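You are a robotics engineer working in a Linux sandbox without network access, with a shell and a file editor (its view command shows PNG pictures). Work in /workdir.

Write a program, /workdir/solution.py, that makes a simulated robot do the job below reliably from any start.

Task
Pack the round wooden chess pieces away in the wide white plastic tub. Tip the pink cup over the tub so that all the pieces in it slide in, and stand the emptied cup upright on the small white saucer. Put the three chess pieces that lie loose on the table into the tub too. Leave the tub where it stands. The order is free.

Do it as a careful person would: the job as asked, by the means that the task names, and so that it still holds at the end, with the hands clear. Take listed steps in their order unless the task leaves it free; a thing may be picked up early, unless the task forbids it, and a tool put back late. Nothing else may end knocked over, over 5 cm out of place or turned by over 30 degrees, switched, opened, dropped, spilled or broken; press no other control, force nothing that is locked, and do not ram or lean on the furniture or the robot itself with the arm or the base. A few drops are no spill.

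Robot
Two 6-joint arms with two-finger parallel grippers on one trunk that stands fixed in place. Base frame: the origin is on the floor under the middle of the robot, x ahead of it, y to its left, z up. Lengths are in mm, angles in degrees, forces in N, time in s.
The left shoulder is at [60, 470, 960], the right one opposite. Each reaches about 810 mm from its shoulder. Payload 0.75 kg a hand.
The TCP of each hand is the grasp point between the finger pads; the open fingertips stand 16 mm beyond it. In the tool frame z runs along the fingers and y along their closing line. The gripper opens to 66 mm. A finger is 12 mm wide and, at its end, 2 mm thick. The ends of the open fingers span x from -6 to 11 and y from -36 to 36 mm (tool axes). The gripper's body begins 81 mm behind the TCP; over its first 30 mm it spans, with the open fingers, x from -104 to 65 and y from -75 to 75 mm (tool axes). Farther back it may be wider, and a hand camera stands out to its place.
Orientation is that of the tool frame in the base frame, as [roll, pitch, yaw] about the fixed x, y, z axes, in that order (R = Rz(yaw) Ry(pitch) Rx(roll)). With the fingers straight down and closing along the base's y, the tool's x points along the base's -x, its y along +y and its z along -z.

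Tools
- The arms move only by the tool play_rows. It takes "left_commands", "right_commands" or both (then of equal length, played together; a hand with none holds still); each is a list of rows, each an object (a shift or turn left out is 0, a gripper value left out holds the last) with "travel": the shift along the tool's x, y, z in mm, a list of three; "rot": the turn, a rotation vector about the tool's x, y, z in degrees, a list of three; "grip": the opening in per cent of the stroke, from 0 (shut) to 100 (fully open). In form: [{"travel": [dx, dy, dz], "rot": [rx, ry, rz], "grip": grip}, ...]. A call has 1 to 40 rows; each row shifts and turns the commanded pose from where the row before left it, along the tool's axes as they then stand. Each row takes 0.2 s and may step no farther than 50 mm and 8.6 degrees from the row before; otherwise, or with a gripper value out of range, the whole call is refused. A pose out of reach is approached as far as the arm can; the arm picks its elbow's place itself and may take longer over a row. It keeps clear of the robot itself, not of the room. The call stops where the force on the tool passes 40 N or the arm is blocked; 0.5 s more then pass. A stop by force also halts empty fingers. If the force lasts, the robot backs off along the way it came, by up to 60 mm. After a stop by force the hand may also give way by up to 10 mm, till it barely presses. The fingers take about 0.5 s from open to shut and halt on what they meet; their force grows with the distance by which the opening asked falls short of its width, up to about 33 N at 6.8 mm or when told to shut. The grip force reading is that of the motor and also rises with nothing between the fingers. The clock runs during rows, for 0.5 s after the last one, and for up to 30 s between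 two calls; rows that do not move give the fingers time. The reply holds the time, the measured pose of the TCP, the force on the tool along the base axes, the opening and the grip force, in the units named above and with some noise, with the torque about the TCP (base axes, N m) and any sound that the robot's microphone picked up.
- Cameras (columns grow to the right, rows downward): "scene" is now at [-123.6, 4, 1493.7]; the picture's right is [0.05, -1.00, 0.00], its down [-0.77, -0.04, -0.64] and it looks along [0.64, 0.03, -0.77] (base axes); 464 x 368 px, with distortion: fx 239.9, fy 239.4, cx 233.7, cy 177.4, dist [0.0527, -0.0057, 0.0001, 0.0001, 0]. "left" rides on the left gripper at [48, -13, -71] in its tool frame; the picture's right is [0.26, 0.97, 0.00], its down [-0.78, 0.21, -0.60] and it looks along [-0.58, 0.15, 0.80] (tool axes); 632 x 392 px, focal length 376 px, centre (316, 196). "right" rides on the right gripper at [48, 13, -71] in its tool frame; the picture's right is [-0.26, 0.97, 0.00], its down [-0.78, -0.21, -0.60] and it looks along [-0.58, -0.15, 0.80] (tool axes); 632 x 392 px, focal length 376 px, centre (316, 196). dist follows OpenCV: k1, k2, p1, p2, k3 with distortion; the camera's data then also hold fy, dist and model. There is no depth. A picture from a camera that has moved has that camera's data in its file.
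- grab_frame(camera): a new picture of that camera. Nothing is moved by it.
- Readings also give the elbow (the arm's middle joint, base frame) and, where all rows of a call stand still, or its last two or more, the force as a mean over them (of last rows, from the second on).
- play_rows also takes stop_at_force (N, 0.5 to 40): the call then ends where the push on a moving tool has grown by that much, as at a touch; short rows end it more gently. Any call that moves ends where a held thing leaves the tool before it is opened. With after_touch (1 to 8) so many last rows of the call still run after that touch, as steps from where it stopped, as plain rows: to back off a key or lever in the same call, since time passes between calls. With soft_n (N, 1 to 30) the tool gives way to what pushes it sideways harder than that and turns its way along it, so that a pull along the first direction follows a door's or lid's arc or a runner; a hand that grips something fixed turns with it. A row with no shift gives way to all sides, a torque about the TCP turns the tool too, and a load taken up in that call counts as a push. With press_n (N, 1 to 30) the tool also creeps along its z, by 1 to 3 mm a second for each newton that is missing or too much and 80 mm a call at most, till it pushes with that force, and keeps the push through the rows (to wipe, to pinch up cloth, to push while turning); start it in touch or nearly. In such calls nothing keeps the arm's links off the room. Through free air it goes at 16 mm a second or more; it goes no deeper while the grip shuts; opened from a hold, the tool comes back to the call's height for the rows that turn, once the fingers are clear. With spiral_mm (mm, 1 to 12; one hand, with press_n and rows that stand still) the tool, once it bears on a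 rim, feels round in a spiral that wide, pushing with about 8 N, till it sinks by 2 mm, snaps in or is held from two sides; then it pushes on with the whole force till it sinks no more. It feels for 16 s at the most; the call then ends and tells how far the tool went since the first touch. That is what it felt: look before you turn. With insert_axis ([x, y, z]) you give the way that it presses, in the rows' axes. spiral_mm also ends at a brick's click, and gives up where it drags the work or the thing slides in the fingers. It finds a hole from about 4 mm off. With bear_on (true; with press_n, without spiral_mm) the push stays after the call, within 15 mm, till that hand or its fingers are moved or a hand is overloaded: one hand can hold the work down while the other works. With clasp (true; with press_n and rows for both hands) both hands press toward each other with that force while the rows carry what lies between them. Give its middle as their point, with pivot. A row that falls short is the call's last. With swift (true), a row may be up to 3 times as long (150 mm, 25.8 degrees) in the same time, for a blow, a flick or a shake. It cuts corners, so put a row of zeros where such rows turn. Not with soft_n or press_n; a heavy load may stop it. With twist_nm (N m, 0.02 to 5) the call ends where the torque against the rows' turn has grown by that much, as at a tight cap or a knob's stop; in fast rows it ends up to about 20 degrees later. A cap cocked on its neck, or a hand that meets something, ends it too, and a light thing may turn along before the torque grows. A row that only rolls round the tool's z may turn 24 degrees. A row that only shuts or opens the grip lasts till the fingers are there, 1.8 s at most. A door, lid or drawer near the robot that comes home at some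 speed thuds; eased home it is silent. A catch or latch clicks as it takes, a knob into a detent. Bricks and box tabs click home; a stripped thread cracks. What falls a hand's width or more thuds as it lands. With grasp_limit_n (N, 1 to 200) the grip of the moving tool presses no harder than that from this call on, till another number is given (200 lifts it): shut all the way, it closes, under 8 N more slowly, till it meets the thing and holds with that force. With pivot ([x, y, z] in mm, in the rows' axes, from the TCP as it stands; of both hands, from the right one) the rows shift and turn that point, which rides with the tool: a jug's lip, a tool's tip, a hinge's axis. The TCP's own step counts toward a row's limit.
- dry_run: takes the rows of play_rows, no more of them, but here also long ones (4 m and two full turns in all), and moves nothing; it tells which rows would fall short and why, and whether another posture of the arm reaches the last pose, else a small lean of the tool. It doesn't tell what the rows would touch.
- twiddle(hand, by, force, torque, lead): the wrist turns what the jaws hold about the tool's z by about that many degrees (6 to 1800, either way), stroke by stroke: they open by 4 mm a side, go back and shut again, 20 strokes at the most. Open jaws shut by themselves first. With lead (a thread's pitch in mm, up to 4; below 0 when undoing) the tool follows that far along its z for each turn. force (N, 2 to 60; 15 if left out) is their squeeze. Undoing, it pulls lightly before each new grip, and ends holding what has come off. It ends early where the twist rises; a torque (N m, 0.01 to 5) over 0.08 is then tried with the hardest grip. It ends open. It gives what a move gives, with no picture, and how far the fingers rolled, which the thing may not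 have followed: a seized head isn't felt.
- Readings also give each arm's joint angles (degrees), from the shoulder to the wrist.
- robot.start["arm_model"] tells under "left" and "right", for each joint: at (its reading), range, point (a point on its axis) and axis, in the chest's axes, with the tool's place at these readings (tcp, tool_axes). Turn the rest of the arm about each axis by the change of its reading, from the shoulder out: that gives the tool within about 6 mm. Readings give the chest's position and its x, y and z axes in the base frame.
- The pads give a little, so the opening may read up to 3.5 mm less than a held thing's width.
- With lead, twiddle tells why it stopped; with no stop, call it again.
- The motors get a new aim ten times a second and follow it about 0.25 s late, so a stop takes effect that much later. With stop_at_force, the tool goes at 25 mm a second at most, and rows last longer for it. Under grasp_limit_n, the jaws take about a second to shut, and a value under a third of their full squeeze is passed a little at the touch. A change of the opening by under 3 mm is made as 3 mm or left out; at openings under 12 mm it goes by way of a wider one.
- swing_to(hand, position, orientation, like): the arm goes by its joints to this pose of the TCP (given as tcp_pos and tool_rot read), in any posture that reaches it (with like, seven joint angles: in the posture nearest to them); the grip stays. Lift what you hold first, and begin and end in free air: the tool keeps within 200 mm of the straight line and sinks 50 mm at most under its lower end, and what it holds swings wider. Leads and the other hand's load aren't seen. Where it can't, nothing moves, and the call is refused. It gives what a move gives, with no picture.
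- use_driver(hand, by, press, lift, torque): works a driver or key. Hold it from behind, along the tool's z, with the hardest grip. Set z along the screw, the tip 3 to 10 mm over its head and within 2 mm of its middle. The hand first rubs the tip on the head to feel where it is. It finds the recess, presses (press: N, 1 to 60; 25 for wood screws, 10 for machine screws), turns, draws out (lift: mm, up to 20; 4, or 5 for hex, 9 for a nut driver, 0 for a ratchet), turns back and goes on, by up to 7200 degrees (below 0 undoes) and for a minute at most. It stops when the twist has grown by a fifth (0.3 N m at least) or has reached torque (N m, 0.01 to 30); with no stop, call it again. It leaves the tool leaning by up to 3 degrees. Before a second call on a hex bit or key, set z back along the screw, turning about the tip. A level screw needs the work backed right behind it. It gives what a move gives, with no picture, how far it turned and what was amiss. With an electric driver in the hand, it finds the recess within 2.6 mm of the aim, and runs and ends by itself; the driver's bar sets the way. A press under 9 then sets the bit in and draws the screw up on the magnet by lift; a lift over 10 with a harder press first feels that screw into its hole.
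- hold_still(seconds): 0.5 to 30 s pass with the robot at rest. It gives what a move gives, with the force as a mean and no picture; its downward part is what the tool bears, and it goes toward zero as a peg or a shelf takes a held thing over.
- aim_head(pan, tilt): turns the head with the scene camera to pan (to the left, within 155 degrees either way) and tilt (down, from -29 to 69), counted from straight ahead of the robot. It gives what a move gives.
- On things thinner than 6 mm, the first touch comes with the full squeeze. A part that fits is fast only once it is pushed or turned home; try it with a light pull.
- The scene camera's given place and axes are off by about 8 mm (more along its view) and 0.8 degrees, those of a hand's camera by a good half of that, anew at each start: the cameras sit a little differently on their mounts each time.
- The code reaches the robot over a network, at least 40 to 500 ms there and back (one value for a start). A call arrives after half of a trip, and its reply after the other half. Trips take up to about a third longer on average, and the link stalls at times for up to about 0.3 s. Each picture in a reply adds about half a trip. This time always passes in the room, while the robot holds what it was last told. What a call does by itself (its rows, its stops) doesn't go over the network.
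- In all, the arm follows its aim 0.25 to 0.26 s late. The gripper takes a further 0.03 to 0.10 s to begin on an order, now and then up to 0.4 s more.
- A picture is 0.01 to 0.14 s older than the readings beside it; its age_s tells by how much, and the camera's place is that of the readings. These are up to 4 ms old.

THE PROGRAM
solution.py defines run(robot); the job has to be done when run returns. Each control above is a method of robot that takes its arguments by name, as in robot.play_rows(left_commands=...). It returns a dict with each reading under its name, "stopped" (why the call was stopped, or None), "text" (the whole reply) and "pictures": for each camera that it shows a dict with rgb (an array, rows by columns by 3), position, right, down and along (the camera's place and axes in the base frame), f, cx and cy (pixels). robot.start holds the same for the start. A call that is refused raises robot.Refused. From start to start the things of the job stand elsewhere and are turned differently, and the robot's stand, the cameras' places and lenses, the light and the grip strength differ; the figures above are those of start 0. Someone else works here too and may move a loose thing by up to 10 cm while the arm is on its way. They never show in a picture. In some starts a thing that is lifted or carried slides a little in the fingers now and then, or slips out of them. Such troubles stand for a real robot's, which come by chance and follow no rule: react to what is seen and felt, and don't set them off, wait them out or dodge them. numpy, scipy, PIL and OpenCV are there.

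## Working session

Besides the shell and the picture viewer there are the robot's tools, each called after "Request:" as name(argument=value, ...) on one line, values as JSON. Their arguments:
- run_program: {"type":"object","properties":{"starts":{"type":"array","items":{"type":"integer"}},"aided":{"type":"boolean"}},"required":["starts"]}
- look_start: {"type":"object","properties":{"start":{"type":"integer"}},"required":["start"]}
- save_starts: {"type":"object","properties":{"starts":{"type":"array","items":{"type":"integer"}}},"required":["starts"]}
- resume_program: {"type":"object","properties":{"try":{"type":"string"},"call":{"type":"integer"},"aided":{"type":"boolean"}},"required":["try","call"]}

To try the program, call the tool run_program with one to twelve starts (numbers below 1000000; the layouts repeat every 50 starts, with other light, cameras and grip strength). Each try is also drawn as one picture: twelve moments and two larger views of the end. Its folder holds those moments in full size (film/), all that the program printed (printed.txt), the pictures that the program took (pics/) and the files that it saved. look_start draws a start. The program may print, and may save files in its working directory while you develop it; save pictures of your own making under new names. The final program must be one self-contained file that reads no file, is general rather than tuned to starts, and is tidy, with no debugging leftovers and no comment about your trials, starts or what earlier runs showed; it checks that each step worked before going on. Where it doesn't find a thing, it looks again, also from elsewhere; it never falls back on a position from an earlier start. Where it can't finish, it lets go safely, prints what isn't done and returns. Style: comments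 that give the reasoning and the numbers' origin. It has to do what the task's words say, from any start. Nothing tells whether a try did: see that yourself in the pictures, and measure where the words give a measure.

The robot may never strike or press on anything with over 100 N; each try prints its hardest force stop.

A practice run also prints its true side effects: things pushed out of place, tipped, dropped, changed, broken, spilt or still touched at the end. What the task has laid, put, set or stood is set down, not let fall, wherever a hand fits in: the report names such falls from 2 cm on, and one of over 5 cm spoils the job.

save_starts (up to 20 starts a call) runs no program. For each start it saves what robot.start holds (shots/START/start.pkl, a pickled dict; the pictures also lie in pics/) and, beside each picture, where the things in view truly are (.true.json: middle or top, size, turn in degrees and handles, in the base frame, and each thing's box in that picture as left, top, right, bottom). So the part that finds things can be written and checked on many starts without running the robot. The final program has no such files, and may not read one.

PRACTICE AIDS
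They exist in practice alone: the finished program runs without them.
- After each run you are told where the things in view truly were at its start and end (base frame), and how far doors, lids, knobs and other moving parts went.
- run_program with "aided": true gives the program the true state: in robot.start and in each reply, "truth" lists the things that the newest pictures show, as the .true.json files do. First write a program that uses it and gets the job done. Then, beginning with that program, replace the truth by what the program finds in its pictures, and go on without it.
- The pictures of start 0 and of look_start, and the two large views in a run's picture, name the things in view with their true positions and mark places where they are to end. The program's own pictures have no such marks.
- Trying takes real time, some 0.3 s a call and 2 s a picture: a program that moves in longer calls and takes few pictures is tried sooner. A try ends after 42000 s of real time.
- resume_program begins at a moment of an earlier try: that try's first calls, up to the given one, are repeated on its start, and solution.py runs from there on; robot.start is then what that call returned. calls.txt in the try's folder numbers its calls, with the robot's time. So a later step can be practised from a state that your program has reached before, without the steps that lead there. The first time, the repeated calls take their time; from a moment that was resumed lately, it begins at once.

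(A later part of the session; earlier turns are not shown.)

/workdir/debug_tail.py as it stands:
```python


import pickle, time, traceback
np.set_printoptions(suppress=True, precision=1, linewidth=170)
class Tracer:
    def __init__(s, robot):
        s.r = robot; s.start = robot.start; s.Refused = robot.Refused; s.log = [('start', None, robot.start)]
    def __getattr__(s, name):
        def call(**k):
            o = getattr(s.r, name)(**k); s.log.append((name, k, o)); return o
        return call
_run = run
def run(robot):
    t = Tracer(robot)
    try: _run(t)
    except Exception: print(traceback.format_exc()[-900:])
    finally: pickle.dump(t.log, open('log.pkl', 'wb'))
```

View /workdir/view/m.png

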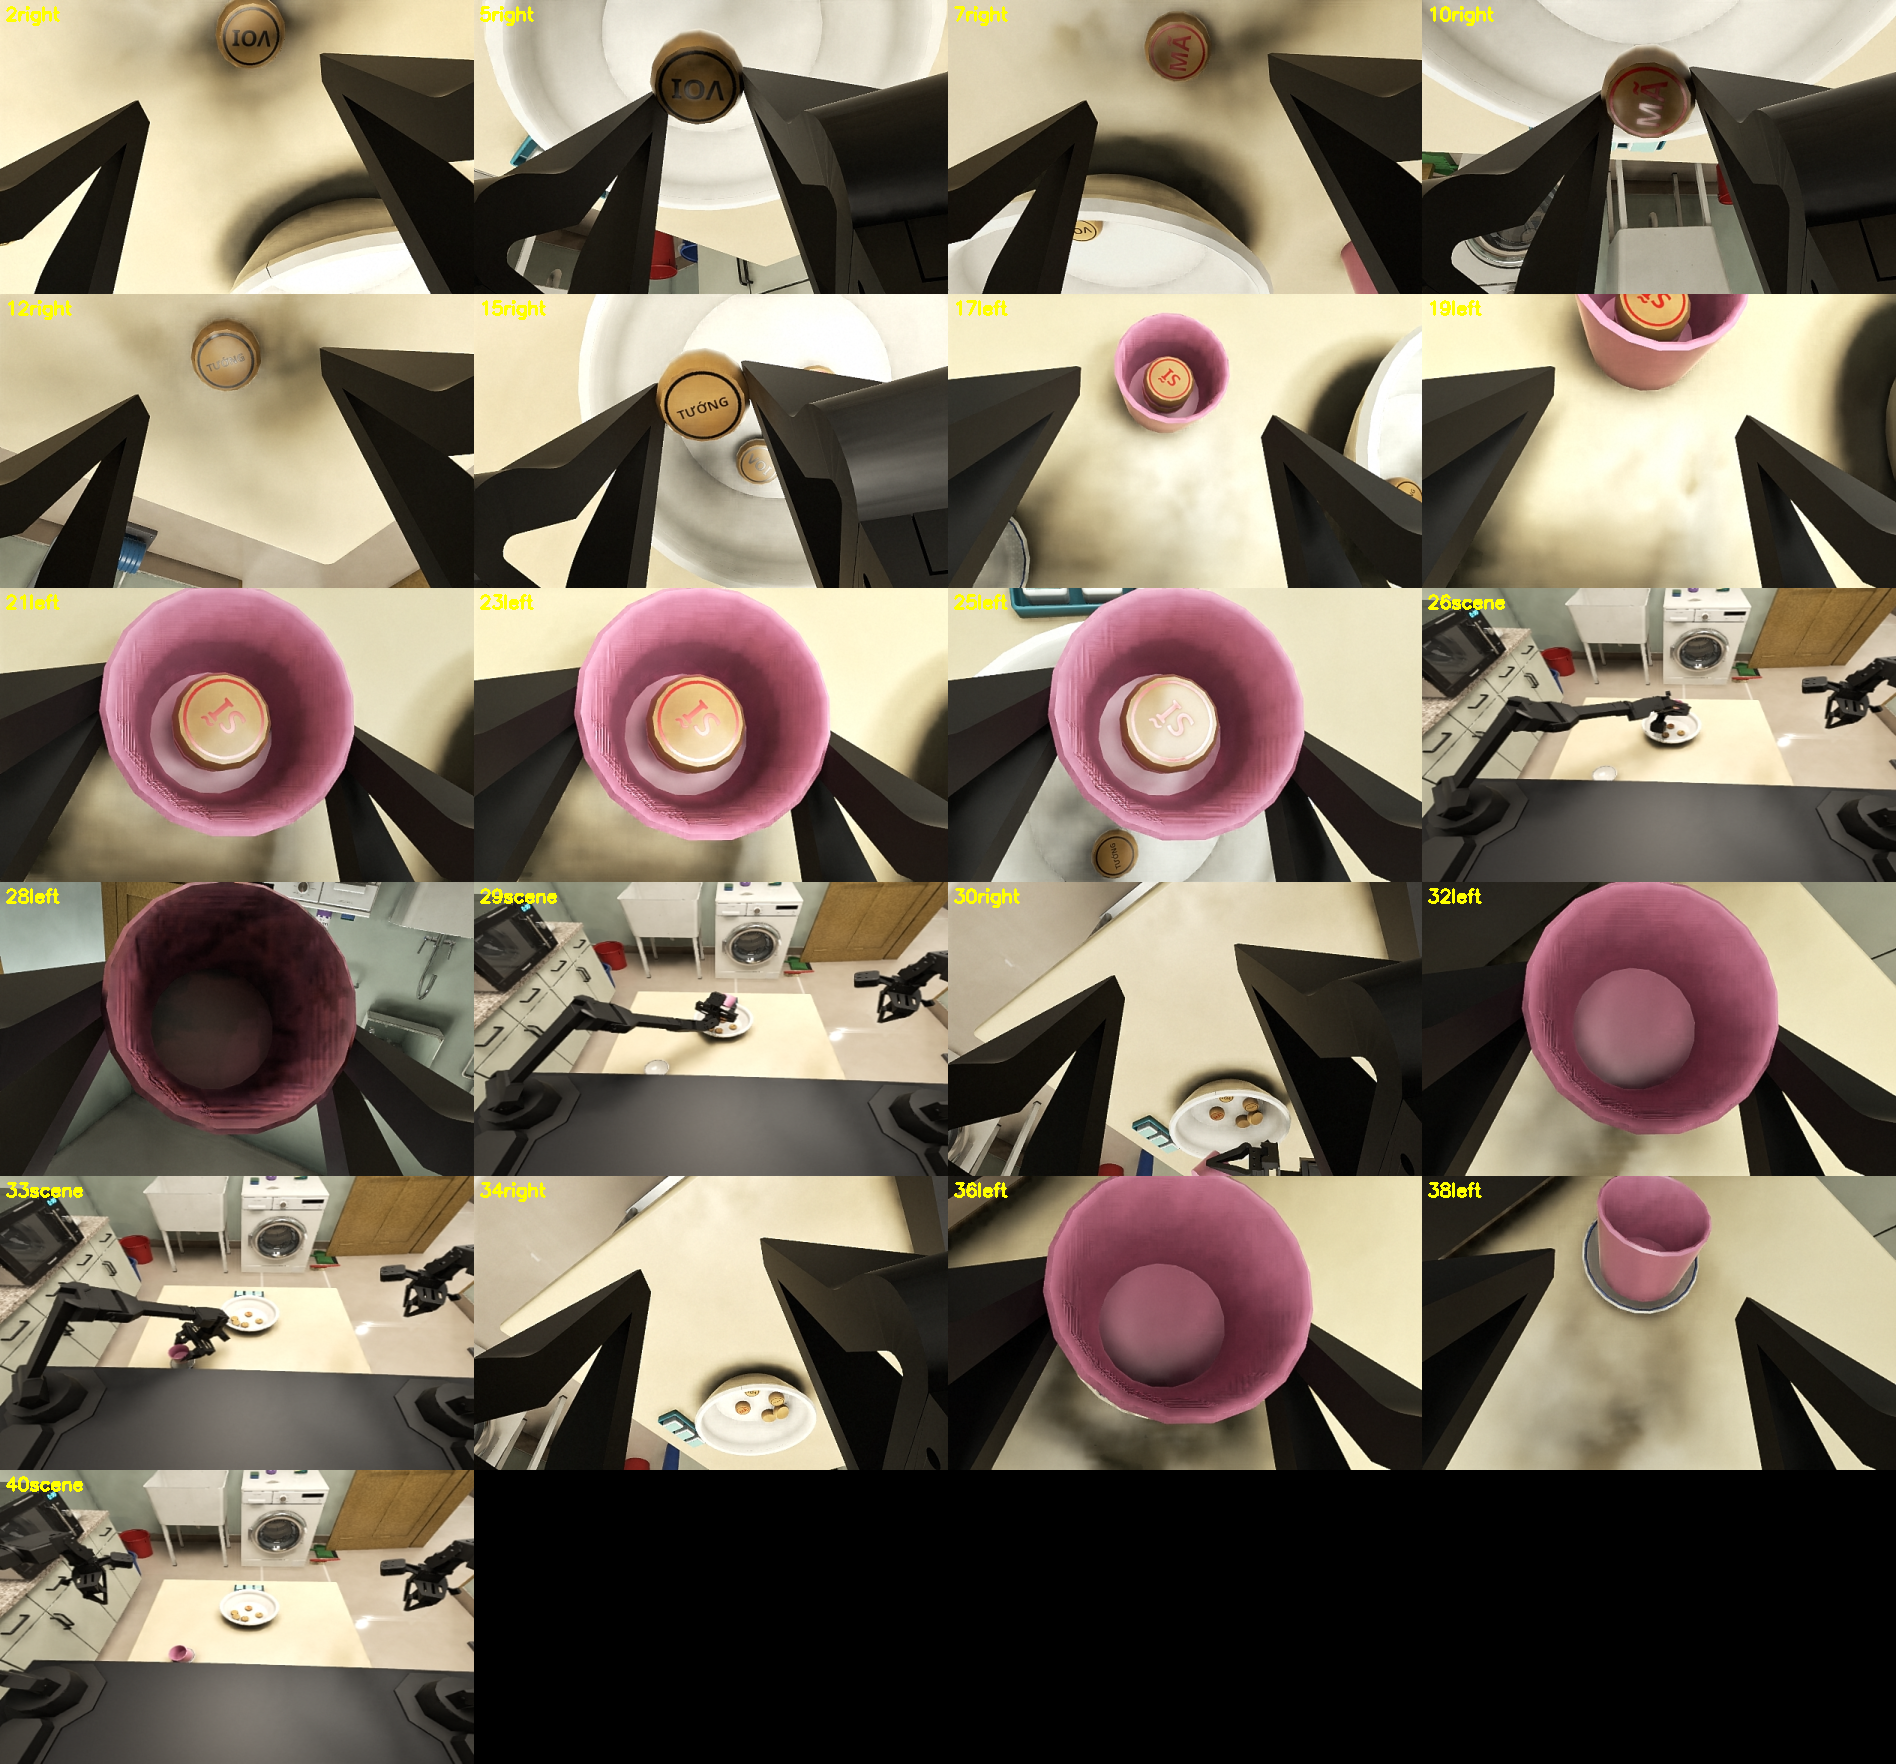

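```bash
cd /workdir && ls && cat build.sh && wc -l src/* && cat src/a_geometry.py src/b_arm.py
```

```text
an1.py
an2.py
an3.py
an4.py
an5.py
an6.py
an7.py
an8.py
an9.py
base.py
base2.py
build.sh
core.py
debug_tail.py
deck.pkl
dist.py
ev1.py
ev2.py
ev3.py
ev4.py
exp1.py
exp2.py
exp3.py
exp4.py
exp5.py
fing.pkl
fing.py
kin.py
mont.py
obs.pkl
pics
plantest.py
runs
shots
show.py
solution.py
src
start0
survey.py
view
vis0.py
vis1.py
cat src/*.py > core.py; cat core.py debug_tail.py > solution.py; python3 -c "import solution"
   73 src/a_geometry.py
  115 src/b_arm.py
  215 src/c_view.py
  251 src/d_world.py
  188 src/e_plan.py
  209 src/f_job.py
 1051 total
"""Pack the chess pieces into the tub and stand the emptied cup on the saucer.

The motors' readings miss the hand's true pose by some degrees, mostly because each joint has a
fixed offset. So every picture feeds one least-squares fit of these offsets, the cameras' mounts
and the things' places, and all moves are planned for the true arm. The loose pieces go first,
which clears the table for the cup. The cup is taken across its sides with the hand camera on
top: half a roll of the wrist then tips it, and the camera looks into it all the while.

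Lengths are in mm and angles in degrees, in the robot's base frame unless said otherwise.
"""
import cv2
import numpy as np

# ---------------------------------------------------------------------------------- geometry

UP = np.array([0.0, 0.0, 1.0])
CIRCLE = np.array([[np.cos(a), np.sin(a), 0] for a in np.radians(np.arange(0, 360, 7.5))])


def norm(v):
    return np.linalg.norm(v, axis=-1)


def unit(v):
    return v / norm(v)[..., None]


def turn(vector):
    """The rotation matrix of a rotation vector."""
    return cv2.Rodrigues(np.radians(np.array(vector, float)))[0]


def turn_vector(R):
    return np.degrees(cv2.Rodrigues(R)[0].ravel())


def about(axis, angle):
    """Rotation matrices about the x, y or z axis (0, 1 or 2), one for each angle."""
    angle = np.radians(angle)
    i, j = (axis + 1) % 3, (axis + 2) % 3
    R = np.zeros(np.shape(angle) + (3, 3))
    R[..., axis, axis] = 1
    R[..., i, i] = R[..., j, j] = np.cos(angle)
    R[..., j, i] = np.sin(angle)
    R[..., i, j] = -R[..., j, i]
    return R


def aim(heading, tilt, roll=0):
    """Tool axes with the fingers tilted from straight down toward the heading.

    The closing line is level at roll 0, with the hand camera on the side away from the heading.
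    """
    return about(2, heading) @ about(1, 180 - np.asarray(tilt)) @ about(2, roll)


def cross_matrix(v):
    return np.array([[0, -v[2], v[1]], [v[2], 0, -v[0]], [-v[1], v[0], 0]])


def wrap(angle):
    return (angle + 180) % 360 - 180


def grid(*values):
    """All combinations of the values, as one flat array for each."""
    return [a.ravel() for a in np.meshgrid(*values, indexing='ij')]


def box(xs, ys, zs):
    return np.stack(grid(xs, ys, zs), -1).astype(float)


# --------------------------------------------------------------------------------------- arm

# The links as arm_model gives them, with the arm standing straight up at zero readings.
UPPER_ARM = np.array([59.5, 0, 300])
FOREARM = 300.0
HAND = 199.8
JOINT_AXES = (2, 1, 1, 2, 1, 2)

# The hand in tool axes, from the gripper's data and its pictures. A finger's y counts outward
# from its pad; it is slim at the tip and widens toward the rail that carries it.
FINGER = np.array([[7.4, 0, 16.4], [-2.6, 0, 16], [7.4, 2, 16], [-2.6, 2, 16],
                   [22, 0, -50], [-19, 0, -50], [22, 26, -50], [-19, 26, -50]])
RAIL = box((-20, 20), np.linspace(-75, 75, 7), (-68, -111))
CAMERA = box((40, 66), (-30, 0, 30), (-58, -105))
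BRACKET = box((-104, -62), (-22, 22), (-92, -135))
WRIST = box((-33, 33), (-33, 33), (-111, -170, -230))
OPEN = 66.0

# A joint stops short of its aim by its friction, and the arm's weight pulls the shoulder and the
# elbow past it: the mean gap between commanded and read joint angles after a move.
FRICTION = np.array([0.1, 0.95, 0.4, 0.2, 0.25, 0.2])
SAG = np.array([0, 0.35, 0.1, 0, 0, 0])


def fingers(width):
    return [(FINGER + [0, width / 2, 0]) * [1, side, 1] for side in (-1, 1)]


class Arm:
    """One arm's kinematics and state. Its joint angles all count right-handed."""

    def __init__(self, name, start):
        model = start['arm_model'][name]
        self.name = name
        self.used = [i for i, axis in enumerate(model['axis']) if norm(axis) > 0.5]
        self.sign = np.where(np.equal(JOINT_AXES, 2), np.sign(model['axis'][0][2]), 1)
        self.limits = np.sort(np.array(model['range'])[self.used] * self.sign[:, None]).T
        self.shoulder = np.add(start['chest position'], model['point'][1])
        self.side = np.sign(self.shoulder[1])
        self.offset = np.zeros(6)       # true joint angles less the read ones
        self.take_reading(start)
        self.command = self.read
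        self.queue = []                 # commanded joint angles and grip, row by row
        p, R = self.pose(self.read)
        position, axes = given_pose(start['pictures'][name])
        self.mount = R.T @ (position - p), R.T @ axes

    def take_reading(self, reply):
        roll, pitch, yaw = reply[self.name + '_tool_rot']
        R = about(2, yaw) @ about(1, pitch) @ about(0, roll)
        q = np.array(reply[self.name + '_joint angles'])[self.used] * self.sign
        self.read = self.refine(q, reply[self.name + '_tcp_pos'], R)
        self.width = reply[self.name + '_gripper_width']

    @property
    def joints(self):
        """The true joint angles now."""
        return self.read + self.offset

    def chain(self, q):
        """Each joint's axis, and the elbow, wrist, TCP and tool axes, for any number of q."""
        frames = [about(2, q[..., 0])]
        for i in range(1, 6):
            frames.append(frames[-1] @ about(JOINT_AXES[i], q[..., i]))
        elbow = self.shoulder + frames[1] @ UPPER_ARM
        wrist = elbow + FOREARM * frames[2][..., 2]
        axes = [frame[..., axis] for frame, axis in zip(frames, JOINT_AXES)]
        return axes, elbow, wrist, wrist + HAND * axes[5], frames[5]

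    def pose(self, q):
        return self.chain(q)[3:]

    def twists(self, q):
        """The tool's pose and, per degree of each joint, the TCP's shift and the tool's turn."""
        axes, elbow, wrist, p, R = self.chain(q)
        pivots = np.array([self.shoulder, self.shoulder, elbow, wrist, wrist, wrist])
        spin = np.radians(axes)
        return p, R, np.cross(spin, p - pivots).T, spin.T

    def refine(self, q, p, R):
        """Joint angles beside q that give this pose; poses are read more finely than angles."""
        at, axes, shift, spin = self.twists(q)
        J = np.vstack([shift, 100 * spin])
        miss = np.r_[p - at, 100 * np.radians(turn_vector(R @ axes.T))]
        return q + np.linalg.solve(J.T @ J + 0.05 * np.eye(6), J.T @ miss)

    def solve(self, p, R, near):
        """Joint angles for tool poses, elbow up, the wrist as in near; NaN if out of reach."""
        wrist = p - HAND * R[..., 2] - self.shoulder
        waist = np.degrees(np.arctan2(wrist[..., 1], wrist[..., 0]))
        upper, span = norm(UPPER_ARM), norm(wrist)
        span = np.where((span > 120) & (span < upper + FOREARM - 6), span, np.nan)
        line = np.arctan2(norm(wrist[..., :2]), wrist[..., 2])
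        up = np.arccos((upper**2 + span**2 - FOREARM**2) / (2 * upper * span))
        down = np.arccos((FOREARM**2 + span**2 - upper**2) / (2 * FOREARM * span))
        shoulder = np.degrees(line - up - np.arctan2(UPPER_ARM[0], UPPER_ARM[2]))
        forearm = np.degrees(line + down)
        M = np.swapaxes(about(2, waist) @ about(1, forearm), -1, -2) @ R
        q = np.stack([waist, shoulder, forearm - shoulder,
                      np.degrees(np.arctan2(M[..., 1, 2], M[..., 0, 2])),
                      np.degrees(np.arccos(np.clip(M[..., 2, 2], -1, 1))),
                      np.degrees(np.arctan2(M[..., 2, 1], -M[..., 2, 0]))], -1)
        flipped = wrap(q * [1, 1, 1, 1, -1, 1] + [0, 0, 0, 180, 0, 180])
        nearer = norm((flipped - near)[..., 3:5]) < norm((q - near)[..., 3:5])
        return np.where(nearer[..., None], flipped, q)

    def parts(self, q):
        """Corner points of the arm's convex parts: two fingers, the hand's body, two links."""
        _, elbow, wrist, p, R = self.chain(q)
        cube = box(*[(-28, 28)] * 3)
        body = np.vstack([RAIL, CAMERA, BRACKET, WRIST])
        return ([part @ R.T + p for part in fingers(self.width) + [body]]
                + [np.vstack([cube + end, cube + elbow]) for end in (wrist, self.shoulder)])
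```

```bash
cd /workdir && cat src/c_view.py
```

```text
# ---------------------------------------------------------------------------------- pictures

class Shape:
    """A round thing's looks, as measured in pictures.

    rings: the (radius, height) pairs that span its outline.
    level: the height of the point on its axis that counts as its place.
    tint: weights of log red, green and blue that lift it above the cream table in any light.
    contrast: the least step in that tint at its edge.
    warmth, shade: the most by which its log red exceeds its blue, and falls short of the table's.
    clean: the least share of its outline that lies on an edge.
    size_error: the spread of its fitted size; inset: pixels by which blur moves its edge inward.
    """

    def __init__(self, name, rings, level, tint, contrast, warmth, shade, clean, size_error, inset=0):
        self.name, self.level, self.tint, self.contrast = name, level, np.float32(tint), contrast
        self.warmth, self.shade, self.clean = warmth, shade, clean
        self.size_error, self.inset = size_error, inset
        self.radius = max(r for r, _ in rings)
        self.height = max(z for _, z in rings)
        self.points = np.vstack([r * CIRCLE + (z - level) * UP for r, z in rings])


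CUP = Shape('cup', [(27.6, 0), (31.9, 50)], level=35, tint=(1, -1.5, 0.5), contrast=0.15,
            warmth=0.78, shade=0.95, clean=0.8, size_error=0.012, inset=0.55)
PIECE = Shape('piece', [(13.3, 0), (15.2, 3), (15.9, 7), (15.2, 11), (13.3, 14)], level=7,
              tint=(0.75, 0, -1), contrast=0.1, warmth=1.15, shade=0.6, clean=0.78, size_error=0.025)
# Of the tub and the saucer only the rim shows white from all sides.
TUB = Shape('tub', [(112, 55), (112, 60)], level=58, tint=(-1, 0, 1.1), contrast=0.035,
            warmth=0.2, shade=0.3, clean=0.68, size_error=0.015)
SAUCER = Shape('saucer', [(38.5, 18.5), (39.5, 21)], level=21, tint=(-1, 0, 1.1), contrast=0.035,
               warmth=0.25, shade=0.25, clean=0.8, size_error=0.015)
LOG = np.log(np.arange(256, dtype=np.float32) + 12)     # 12 quiets the grain in the dark


def given_pose(picture):
    left, _, right = np.linalg.svd(np.array([picture[k] for k in ('right', 'down', 'along')]).T)
    return np.array(picture['position'], float), left @ right


def sample(image, pixels):
    return cv2.remap(image, np.ascontiguousarray(pixels, np.float32), None, cv2.INTER_LINEAR,
                     borderMode=cv2.BORDER_CONSTANT, borderValue=(np.nan,) * 3)


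class Sighting:
    """An outline fitted in one picture."""

    def __init__(self, shape, view, place, lean, spread, seen, good):
        self.shape, self.place, self.lean = shape, place, lean
        self.seen = seen        # the share of the outline that is in view
        self.good = good        # the share of that which lies on an edge
        self.vector = (place - view.p) @ view.R
        self.size = shape.radius * view.f[0] / norm(self.vector)
        # On top of the fit's own spread: the shape's size, and the arm's play of about 0.15 deg.
        across = np.hypot(0.0026 * norm(self.vector), 0.012 * shape.radius)
        self.spread = (view.R.T @ spread @ view.R + np.eye(3) * across**2
                       + np.outer(self.vector, self.vector) * shape.size_error**2)


class View:
    """A picture with its camera's place p and axes R."""

    def __init__(self, picture):
        self.rgb = picture['rgb']
        self.log = cv2.LUT(self.rgb, LOG)
        self.p, self.R = given_pose(picture)
        self.f = np.array([picture['f'], picture.get('fy', picture['f'])])
        self.centre = np.array([picture['cx'], picture['cy']]) - 0.5
        self.k1, self.k2 = picture.get('dist', (0, 0))[:2]
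        self.hidden = np.zeros(self.rgb.shape[:2], np.uint8)
        self.tints = {}

    def pixels(self, vectors):
        u = vectors[..., :2] / np.maximum(vectors[..., 2:], 1e-3)
        if self.k1:
            r2 = np.minimum(u[..., :1]**2 + u[..., 1:]**2, 4)
            u = u * (1 + r2 * (self.k1 + self.k2 * r2))
        return u * self.f + self.centre

    def project(self, points):
        return self.pixels((points - self.p) @ self.R)

    def hide(self, points, margin=2):
        """Leave out what a convex body covers; only its part before the camera counts."""
        vectors = (points - self.p) @ self.R
        front, back = vectors[vectors[:, 2] >= 10], vectors[vectors[:, 2] < 10][:, None]
        if len(front):
            cuts = front + (back - front) * (front[:, 2:] - 10) / (front[:, 2:] - back[..., 2:])
            outline = self.pixels(np.vstack([front, cuts.reshape(-1, 3)]))
            hull = cv2.convexHull(outline.astype(np.int32))
            cv2.fillConvexPoly(self.hidden, hull, 1)
            cv2.polylines(self.hidden, [hull], True, 1, 2 * margin + 1)
            self.tints = {}

    def tint(self, shape):
        if shape not in self.tints:
            self.tints[shape] = np.where(self.hidden, np.float32(np.nan), self.log @ shape.tint)
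        return self.tints[shape]

    def share_in_view(self, shape, place):
        return np.isfinite(sample(self.tint(shape), self.project(shape.points + place)[None])).mean()

    def propose(self, shape, low, high, z):
        """Places between the corners low and high, at height z, with a disc of the shape's tint."""
        step = 2 + 0.05 * shape.radius
        gap = 6 + 0.11 * shape.radius       # room for the thing's height and a leaning camera
        rim = int((shape.radius + gap) / step) + 2
        nx, ny = (np.subtract(high, low) / step).astype(int) + 1
        x, y = np.meshgrid(low[0] + step * np.arange(-rim, nx + rim),
                           low[1] + step * np.arange(-rim, ny + rim), indexing='ij')
        plane = np.dstack([x, y, np.full_like(x, z)])
        flat = cv2.GaussianBlur(sample(self.tint(shape), self.project(plane)), (3, 3), 0.7)

        def shifted(by):
            i, j = np.round(by[:2] / step).astype(int) + rim
            return flat[i:i + nx, j:j + ny]

        total, seen = np.zeros((2, nx, ny), np.float32)
        for way in CIRCLE[::3]:
            drop = (shifted(way * (shape.radius - gap)) - shifted(way * (shape.radius + gap)))
            drop = np.clip(drop / shape.contrast, -1, 4)
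            seen += np.isfinite(drop)
            total += np.nan_to_num(0.9 * np.minimum(drop, 1) + 0.03 * drop)
        score = cv2.blur(total / (0.8 * np.maximum(seen, 8) + 3.2), (3, 3))
        window = np.ones((int(shape.radius / step) * 2 + 1,) * 2, np.uint8)
        i, j = np.nonzero((score == cv2.dilate(score, window)) & (score > 0.55))
        return plane[i + rim, j + rim][np.argsort(-score[i, j])]

    def fit(self, shape, guess, axes=np.eye(3), lean=2.0):
        """Fit the shape's outline to the edges near a guess; it may lean by about lean degrees."""
        distance = norm(guess - self.p)
        ray = (guess - self.p) / distance
        size = shape.radius * self.f[0] / distance
        prior = np.diag([1 / 60**2] * 3 + [1 / np.radians(lean)**2] * 2)
        prior[:3, :3] += np.outer(ray, ray) / (0.15 * distance)**2
        count = int(np.clip(3 * size, 24, 90))
        every = np.arange(count)
        change = np.zeros(5)        # shift, and lean about the thing's own x and y
        for share in (1, 0.6, 0.3, 0.12, 0, 0):
            reach = max(2, share * size * (0.14 + 5 / shape.radius))
            place = guess + change[:3]
            leaning = axes @ turn(np.degrees([*change[3:], 0]))
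            points = shape.points @ leaning.T + place
            if ((points - self.p) @ self.R[:, 2]).min() < 10:
                return None
            # Spread samples evenly along the projected outline.
            pixels = self.project(points)
            hull = cv2.convexHull(pixels.astype(np.float32), returnPoints=False).ravel()
            ahead = np.roll(hull, -1)
            sides = pixels[ahead] - pixels[hull]
            lengths = norm(sides) + 1e-9
            starts = np.cumsum(lengths) - lengths
            along = every * lengths.sum() / count
            side = np.searchsorted(starts, along, 'right') - 1
            part = ((along - starts[side]) / lengths[side])[:, None]
            points = points[hull[side]] * (1 - part) + points[ahead[side]] * part
            pixels = self.project(points)
            outward = sides[side, ::-1] * [1, -1] / lengths[side, None]
            # Seek the steepest drop across it. Taking the highest tint farther out in place of
            # each value passes over lines printed on the thing.
            offsets = np.arange(-int(2 * reach) - 4, int(2 * reach) + 5) * 0.5
            profile = sample(self.tint(shape), pixels[:, None] + offsets[:, None] * outward[:, None])
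            profile = np.fmax.accumulate(profile[:, ::-1], 1)[:, ::-1] + 0 * profile
            drop, offsets = profile[:, :-6] - profile[:, 6:], offsets[3:-3]
            middle = len(offsets) // 2
            seen = np.isfinite(drop[:, middle - 3:middle + 4]).all(1)
            drop = cv2.GaussianBlur(np.nan_to_num(drop), (7, 1), 1.2)
            best = (np.sqrt(drop) * (1 - 0.3 * (offsets / offsets[-1])**2)).argmax(1)
            found = seen & (drop[every, best] > 0.35 * shape.contrast)
            found &= (best > 0) & (best < len(offsets) - 1)
            if found.sum() < 8:
                return None
            best = np.clip(best, 1, len(offsets) - 2)
            before, peak, after = (drop[every, best + i] for i in (-1, 0, 1))
            bend = np.minimum(before - 2 * peak + after, -1e-6)
            miss = shape.inset + offsets[best] + np.clip(0.25 * (before - after) / bend, -0.5, 0.5)
            # A robust least-squares step; the samples count as a dozen of half a pixel each.
            slope = np.stack([((self.project(points + 0.1 * axis) - pixels) * outward).sum(1) * 10
                              for axis in np.eye(3)], 1)
            J = np.c_[slope, np.cross(points - place, slope) @ axes[:, :2]]
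            step = np.zeros(5)
            for scale in (reach, reach / 2, reach / 3, reach / 3):
                weight = found / (1 + ((miss - J @ step) / scale)**2) * 48 / count
                H = J.T @ (J * weight[:, None]) + prior
                step = np.linalg.solve(H, J.T @ (weight * miss) - prior @ change)
            change += step
        good = found & (np.abs(miss - J @ step) < 0.8 + 0.015 * size)
        return Sighting(shape, self, guess + change[:3], leaning, np.linalg.inv(H)[:3, :3],
                        seen.mean(), good.sum() / seen.sum())

    def colours_fit(self, sighting):
        """Whether it has its shape's colour and lies on something light, unlike shadow or floor."""
        shape, place = sighting.shape, sighting.place
        wide = 1.3 + 8 / shape.radius + 2 / sighting.size
        inside, around = (sample(self.log, self.project(place + ring)[None])[0] for ring in (
            np.vstack([0.3 * shape.points, 0.7 * shape.points]), wide * shape.radius * CIRCLE))
        if not (np.isfinite(inside).any() and np.isfinite(around).any()):
            return False
        red, _, blue = np.nanmedian(inside, 0)
        table = np.nanpercentile(around[:, 0], 70)
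        return red - blue < shape.warmth and red > table - shape.shade and table > LOG[75]

    def fingertip(self, corners):
        """The pixel of the second of a dark finger's corners (camera axes), or None."""
        outline = self.pixels(corners)
        x, y = outline[1].round().astype(int)
        pattern = np.ones((60, 80), np.float32)
        cv2.fillPoly(pattern, [np.int32((outline - [x - 40, y - 15]) * 16)], 0, shift=4)
        left, top = x - 95, max(y - 70, 0)
        light = np.clip(LOG[self.rgb[top:y + 100, left:x + 95].max(2)], LOG[38], LOG[118])
        _, score, _, (i, j) = cv2.minMaxLoc(cv2.matchTemplate(light, pattern, cv2.TM_CCOEFF_NORMED))
        return outline[1] + [left + i + 40 - x, top + j + 15 - y] if score > 0.92 else None
```

```bash
cd /workdir && cat src/d_world.py
```

```text
# ------------------------------------------------------------------------------------- world

TABLE_HEIGHT = 730.0                    # of a folding table; refined from the pictures
TABLE_AREA = (170, -470), (800, 470)    # where things are looked for
DECK_FRONT, DECK_TOP = 175.0, 832.0     # the robot's own deck, as dry_run finds it
DECK = box((-300, DECK_FRONT), (-600, 600), (DECK_TOP - 20, DECK_TOP))
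FINGERTIP = np.array([[16.3, 13, -20], [7.4, 0.4, 16.4], [-2.6, 0, 16], [-8, 0, -20]])

# Where each unknown stands in the fit: joint offsets, camera mounts (shift and turn), the table.
OFFSETS = {'left': slice(0, 6), 'right': slice(6, 12)}
MOUNTS = {'left': slice(12, 18), 'right': slice(18, 24), 'scene': slice(24, 30)}
TABLE = 30


class Thing:
    """A thing that rests on the table. Once it has moved, it counts as a new one."""

    def __init__(self, world, shape, place):
        self.world, self.shape, self.index = world, shape, len(world.x)
        self.misses = 0
        world.x = np.r_[world.x, place[:2]]

    @property
    def foot(self):
        return np.r_[self.world.x[self.index:self.index + 2], self.world.table]

    @property
    def place(self):
        return self.foot + self.shape.level * UP


class Shot:
    """What the fit keeps of a picture."""

    def __init__(self, camera, view, arm):
        self.camera, self.view, self.arm = camera, view, arm
        self.given = view.p, view.R
        self.sightings, self.tips = [], []
        if arm:
            R = view.R @ arm.mount[1].T
            self.read = arm.refine(arm.read, view.p - R @ arm.mount[0], R)


class World:
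    """Where the things are and how the arms and cameras truly sit, fitted to all pictures."""

    def __init__(self, arms):
        self.arms = arms
        self.x = np.zeros(TABLE + 1)
        self.shots, self.things, self.packed = [], [], []
        spread = np.zeros(TABLE + 1)
        spread[MOUNTS['scene']] = 6, 6, 12, 0.7, 0.7, 0.7
        spread[TABLE] = 2
        for name in arms:
            spread[OFFSETS[name]] = 1.3, 0.7, 0.8, 3, 2, 3      # larger toward the wrist
            spread[MOUNTS[name]] = 4, 4, 8, 0.4, 0.4, 0.4
        self.prior = np.diag(spread**-2)
        for name, arm in arms.items():      # together they shift the TCP by only some millimetres
            shift = arm.twists(arm.read)[2] / 3.5
            self.prior[OFFSETS[name], OFFSETS[name]] += shift.T @ shift
        self.spread = np.linalg.inv(self.prior)

    @property
    def table(self):
        return TABLE_HEIGHT + self.x[TABLE]

    def all(self, shape):
        return [thing for thing in self.things if thing.shape is shape]

    def the(self, shape):
        return next(iter(self.all(shape)), None)

    def camera(self, shot):
        """A shot's true camera place and axes, and the arm's twists at that place."""
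        (p, R), twists = shot.given, None
        if shot.arm:
            tcp, axes, shift, spin = shot.arm.twists(shot.read + self.x[OFFSETS[shot.camera]])
            p, R, twists = tcp + axes @ shot.arm.mount[0], axes @ shot.arm.mount[1], (tcp, shift, spin)
        mount = self.x[MOUNTS[shot.camera]]
        return p + R @ mount[:3], R @ turn(mount[3:]), twists

    def predict(self, shot, camera, thing):
        """Where the camera should see a thing, and how that changes with the unknowns."""
        p, R, twists = camera
        vector = (thing.place - p) @ R
        J = np.zeros((3, len(self.x)))
        J[:, MOUNTS[shot.camera]] = np.c_[-np.eye(3), np.radians(cross_matrix(vector))]
        J[:, [thing.index, thing.index + 1, TABLE]] = R.T
        if twists:
            tcp, shift, spin = twists
            J[:, OFFSETS[shot.camera]] = R.T @ (cross_matrix(thing.place - tcp) @ spin - shift)
        return vector, J

    def from_tool(self, arm, points):
        """Points of the tool in the axes of its camera as truly mounted."""
        mount = self.x[MOUNTS[arm.name]]
        return ((points - arm.mount[0]) @ arm.mount[1] - mount[:3]) @ turn(mount[3:])

    def misfits(self, shot):
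        """Each measure's miss and Jacobian, in units of its spread."""
        camera = self.camera(shot)
        for thing, vector, whiten in shot.sightings:
            expected, J = self.predict(shot, camera, thing)
            yield whiten @ (vector - expected), whiten @ J
        for point, ray in shot.tips:
            vector = self.from_tool(shot.arm, point)
            J = np.zeros((3, len(self.x)))
            J[:, MOUNTS[shot.camera]] = np.c_[-np.eye(3), np.radians(cross_matrix(vector))]
            across = np.c_[np.eye(2), -ray] / 0.4       # a fingertip is found to 0.4 mm
            yield -across @ vector, across @ J

    def settle(self):
        """Gauss-Newton steps over all shots; a measure far off the others loses its weight."""
        for doubt in (400, 12, 12):
            H = np.eye(len(self.x)) * 1e-6
            H[:TABLE + 1, :TABLE + 1] = self.prior
            pull = np.zeros(len(self.x))
            pull[:TABLE + 1] = -self.prior @ self.x[:TABLE + 1]
            for shot in self.shots:
                for miss, J in self.misfits(shot):
                    weight = 1 / (1 + miss @ miss / (doubt if shot is self.shots[-1] else 12))
                    H += weight * J.T @ J
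                    pull += weight * J.T @ miss
            self.spread = np.linalg.inv(H)
            step = self.spread @ pull
            self.x = self.x + step
            if np.abs(step).max() < 0.3:
                break
        for name, arm in self.arms.items():
            arm.offset = self.x[OFFSETS[name]]

    def prepare(self, camera, picture):
        """Make a shot of a picture: find the fingertips in it and mask the robot out."""
        arm = self.arms.get(camera)
        view = View(picture)
        shot = Shot(camera, view, arm)
        self.shots.append(shot)
        known_tips = sum(len(other.tips) for other in self.shots if other.camera == camera)
        if arm and arm.width > OPEN - 0.5 and known_tips < 6:
            for side in (-1, 1):
                corners = (FINGERTIP + [0, OPEN / 2, 0]) * [1, side, 1]
                tip = view.fingertip(self.from_tool(arm, corners))
                if tip is not None:
                    shot.tips.append((corners[1], (tip - view.centre) / view.f))
            self.settle()
        view.p, view.R, _ = self.camera(shot)
        view.hide(DECK)
        for other in self.arms.values():
            if other is arm:
                for finger in other.parts(shot.read + arm.offset)[:2]:
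                    view.hide(finger, 4)
            else:
                for part in other.parts(other.joints):
                    view.hide(part)
        return shot

    def sight(self, shot, shape):
        """All clear sightings of the shape standing on the table or in the tub, the best first."""
        view = shot.view
        view.p, view.R, _ = self.camera(shot)
        z = self.table + shape.level
        guesses = [thing.place for thing in self.all(shape)]
        guesses += list(view.propose(shape, *TABLE_AREA, z)[:12 if shape is PIECE else 3])
        sightings = []
        for guess in guesses:
            if any(norm(guess - other.place) < 0.5 * shape.radius for other in sightings):
                continue
            new = view.fit(shape, guess)
            if new and new.seen > 0.45 and new.good > shape.clean and view.colours_fit(new):
                sightings.append(new)
        sightings.sort(key=lambda sighting: -sighting.seen * sighting.good)
        kept = []
        for new in sightings:
            # Its size must be that of a thing on the table, which rules out the room behind it.
            ray = new.place - view.p
            scale = (z - view.p[2]) / min(ray[2], -1e-6)
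            new.on_table = view.p + scale * ray
            if (abs(scale - 1) < 0.1 + 1 / new.size + 0.05 * norm(ray[:2]) / -min(ray[2], -1e-6)
                    and all(norm(new.on_table - other.on_table) > shape.radius for other in kept)):
                kept.append(new)
        return kept

    def mismatch(self, shot, sighting, thing):
        """How far a sighting lies from a known thing, in squared spreads."""
        expected, J = self.predict(shot, self.camera(shot), thing)
        J = J[:, :len(self.spread)]
        miss = sighting.vector - expected
        return miss @ np.linalg.solve(J @ self.spread @ J.T + sighting.spread, miss)

    def record(self, shot, sighting, thing=None):
        if thing is None:
            thing = Thing(self, sighting.shape, sighting.on_table)
            self.things.append(thing)
        thing.misses = 0
        whiten = np.linalg.inv(np.linalg.cholesky(sighting.spread))
        shot.sightings.append((thing, sighting.vector, whiten))

    def see_vessels(self, shot, shapes=(TUB, CUP, SAUCER)):
        """Note the tub, cup and saucer. There is one of each, so one seen elsewhere has moved."""
        for shape in shapes:
            known, sightings = self.the(shape), self.sight(shot, shape)
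            sightings = [new for new in sightings if not self.within_other(shot.view, new)]
            same = [new for new in sightings if known and self.mismatch(shot, new, known) < 30]
            if same:
                self.record(shot, same[0], known)
            elif sightings and not known:
                self.record(shot, sightings[0])
            elif sightings and norm(sightings[0].on_table - known.place) > 0.14 * shape.radius:
                self.things.remove(known)
                self.record(shot, sightings[0])
        self.settle()

    def within_other(self, view, sighting):
        """The tub or cup, if any, against which a smaller thing is seen."""
        for other in self.all(TUB) + self.all(CUP):
            if other.shape.radius > sighting.shape.radius and sighting.shape is not CUP:
                outline = cv2.convexHull(view.project(other.shape.points + other.place).astype(np.float32))
                if cv2.pointPolygonTest(outline, tuple(view.project(sighting.place)), False) > 0:
                    return other
        return None

    def see_pieces(self, shot):
        """Note the loose pieces and those in the tub, and forget those that are plainly gone."""
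        view = shot.view
        unseen, shot.packed = self.all(PIECE), []
        for new in self.sight(shot, PIECE):
            holder = self.within_other(view, new)
            if holder:
                if holder.shape is TUB:
                    shot.packed.append(new.on_table)
                continue
            misfit = {thing: self.mismatch(shot, new, thing) for thing in unseen}
            nearest = min(misfit, key=misfit.get, default=None)
            if nearest and misfit[nearest] < 30:
                unseen.remove(nearest)
                self.record(shot, new, nearest)
            elif new.seen * new.good > 0.6:
                self.things = [thing for thing in self.things
                               if thing not in unseen or norm(thing.place - new.on_table) > 22]
                self.record(shot, new)
        self.settle()
        for vessel in self.all(TUB) + self.all(CUP) + self.all(SAUCER):
            view.hide(np.vstack([vessel.shape.points + vessel.place,
                                 0.55 * vessel.shape.radius * CIRCLE + vessel.foot]))
        for thing in unseen:
            if thing in self.things and view.share_in_view(PIECE, thing.place) == 1:
                thing.misses += 1
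                if thing.misses >= 2 or norm(thing.place - view.p) < 200:
                    self.things.remove(thing)
```

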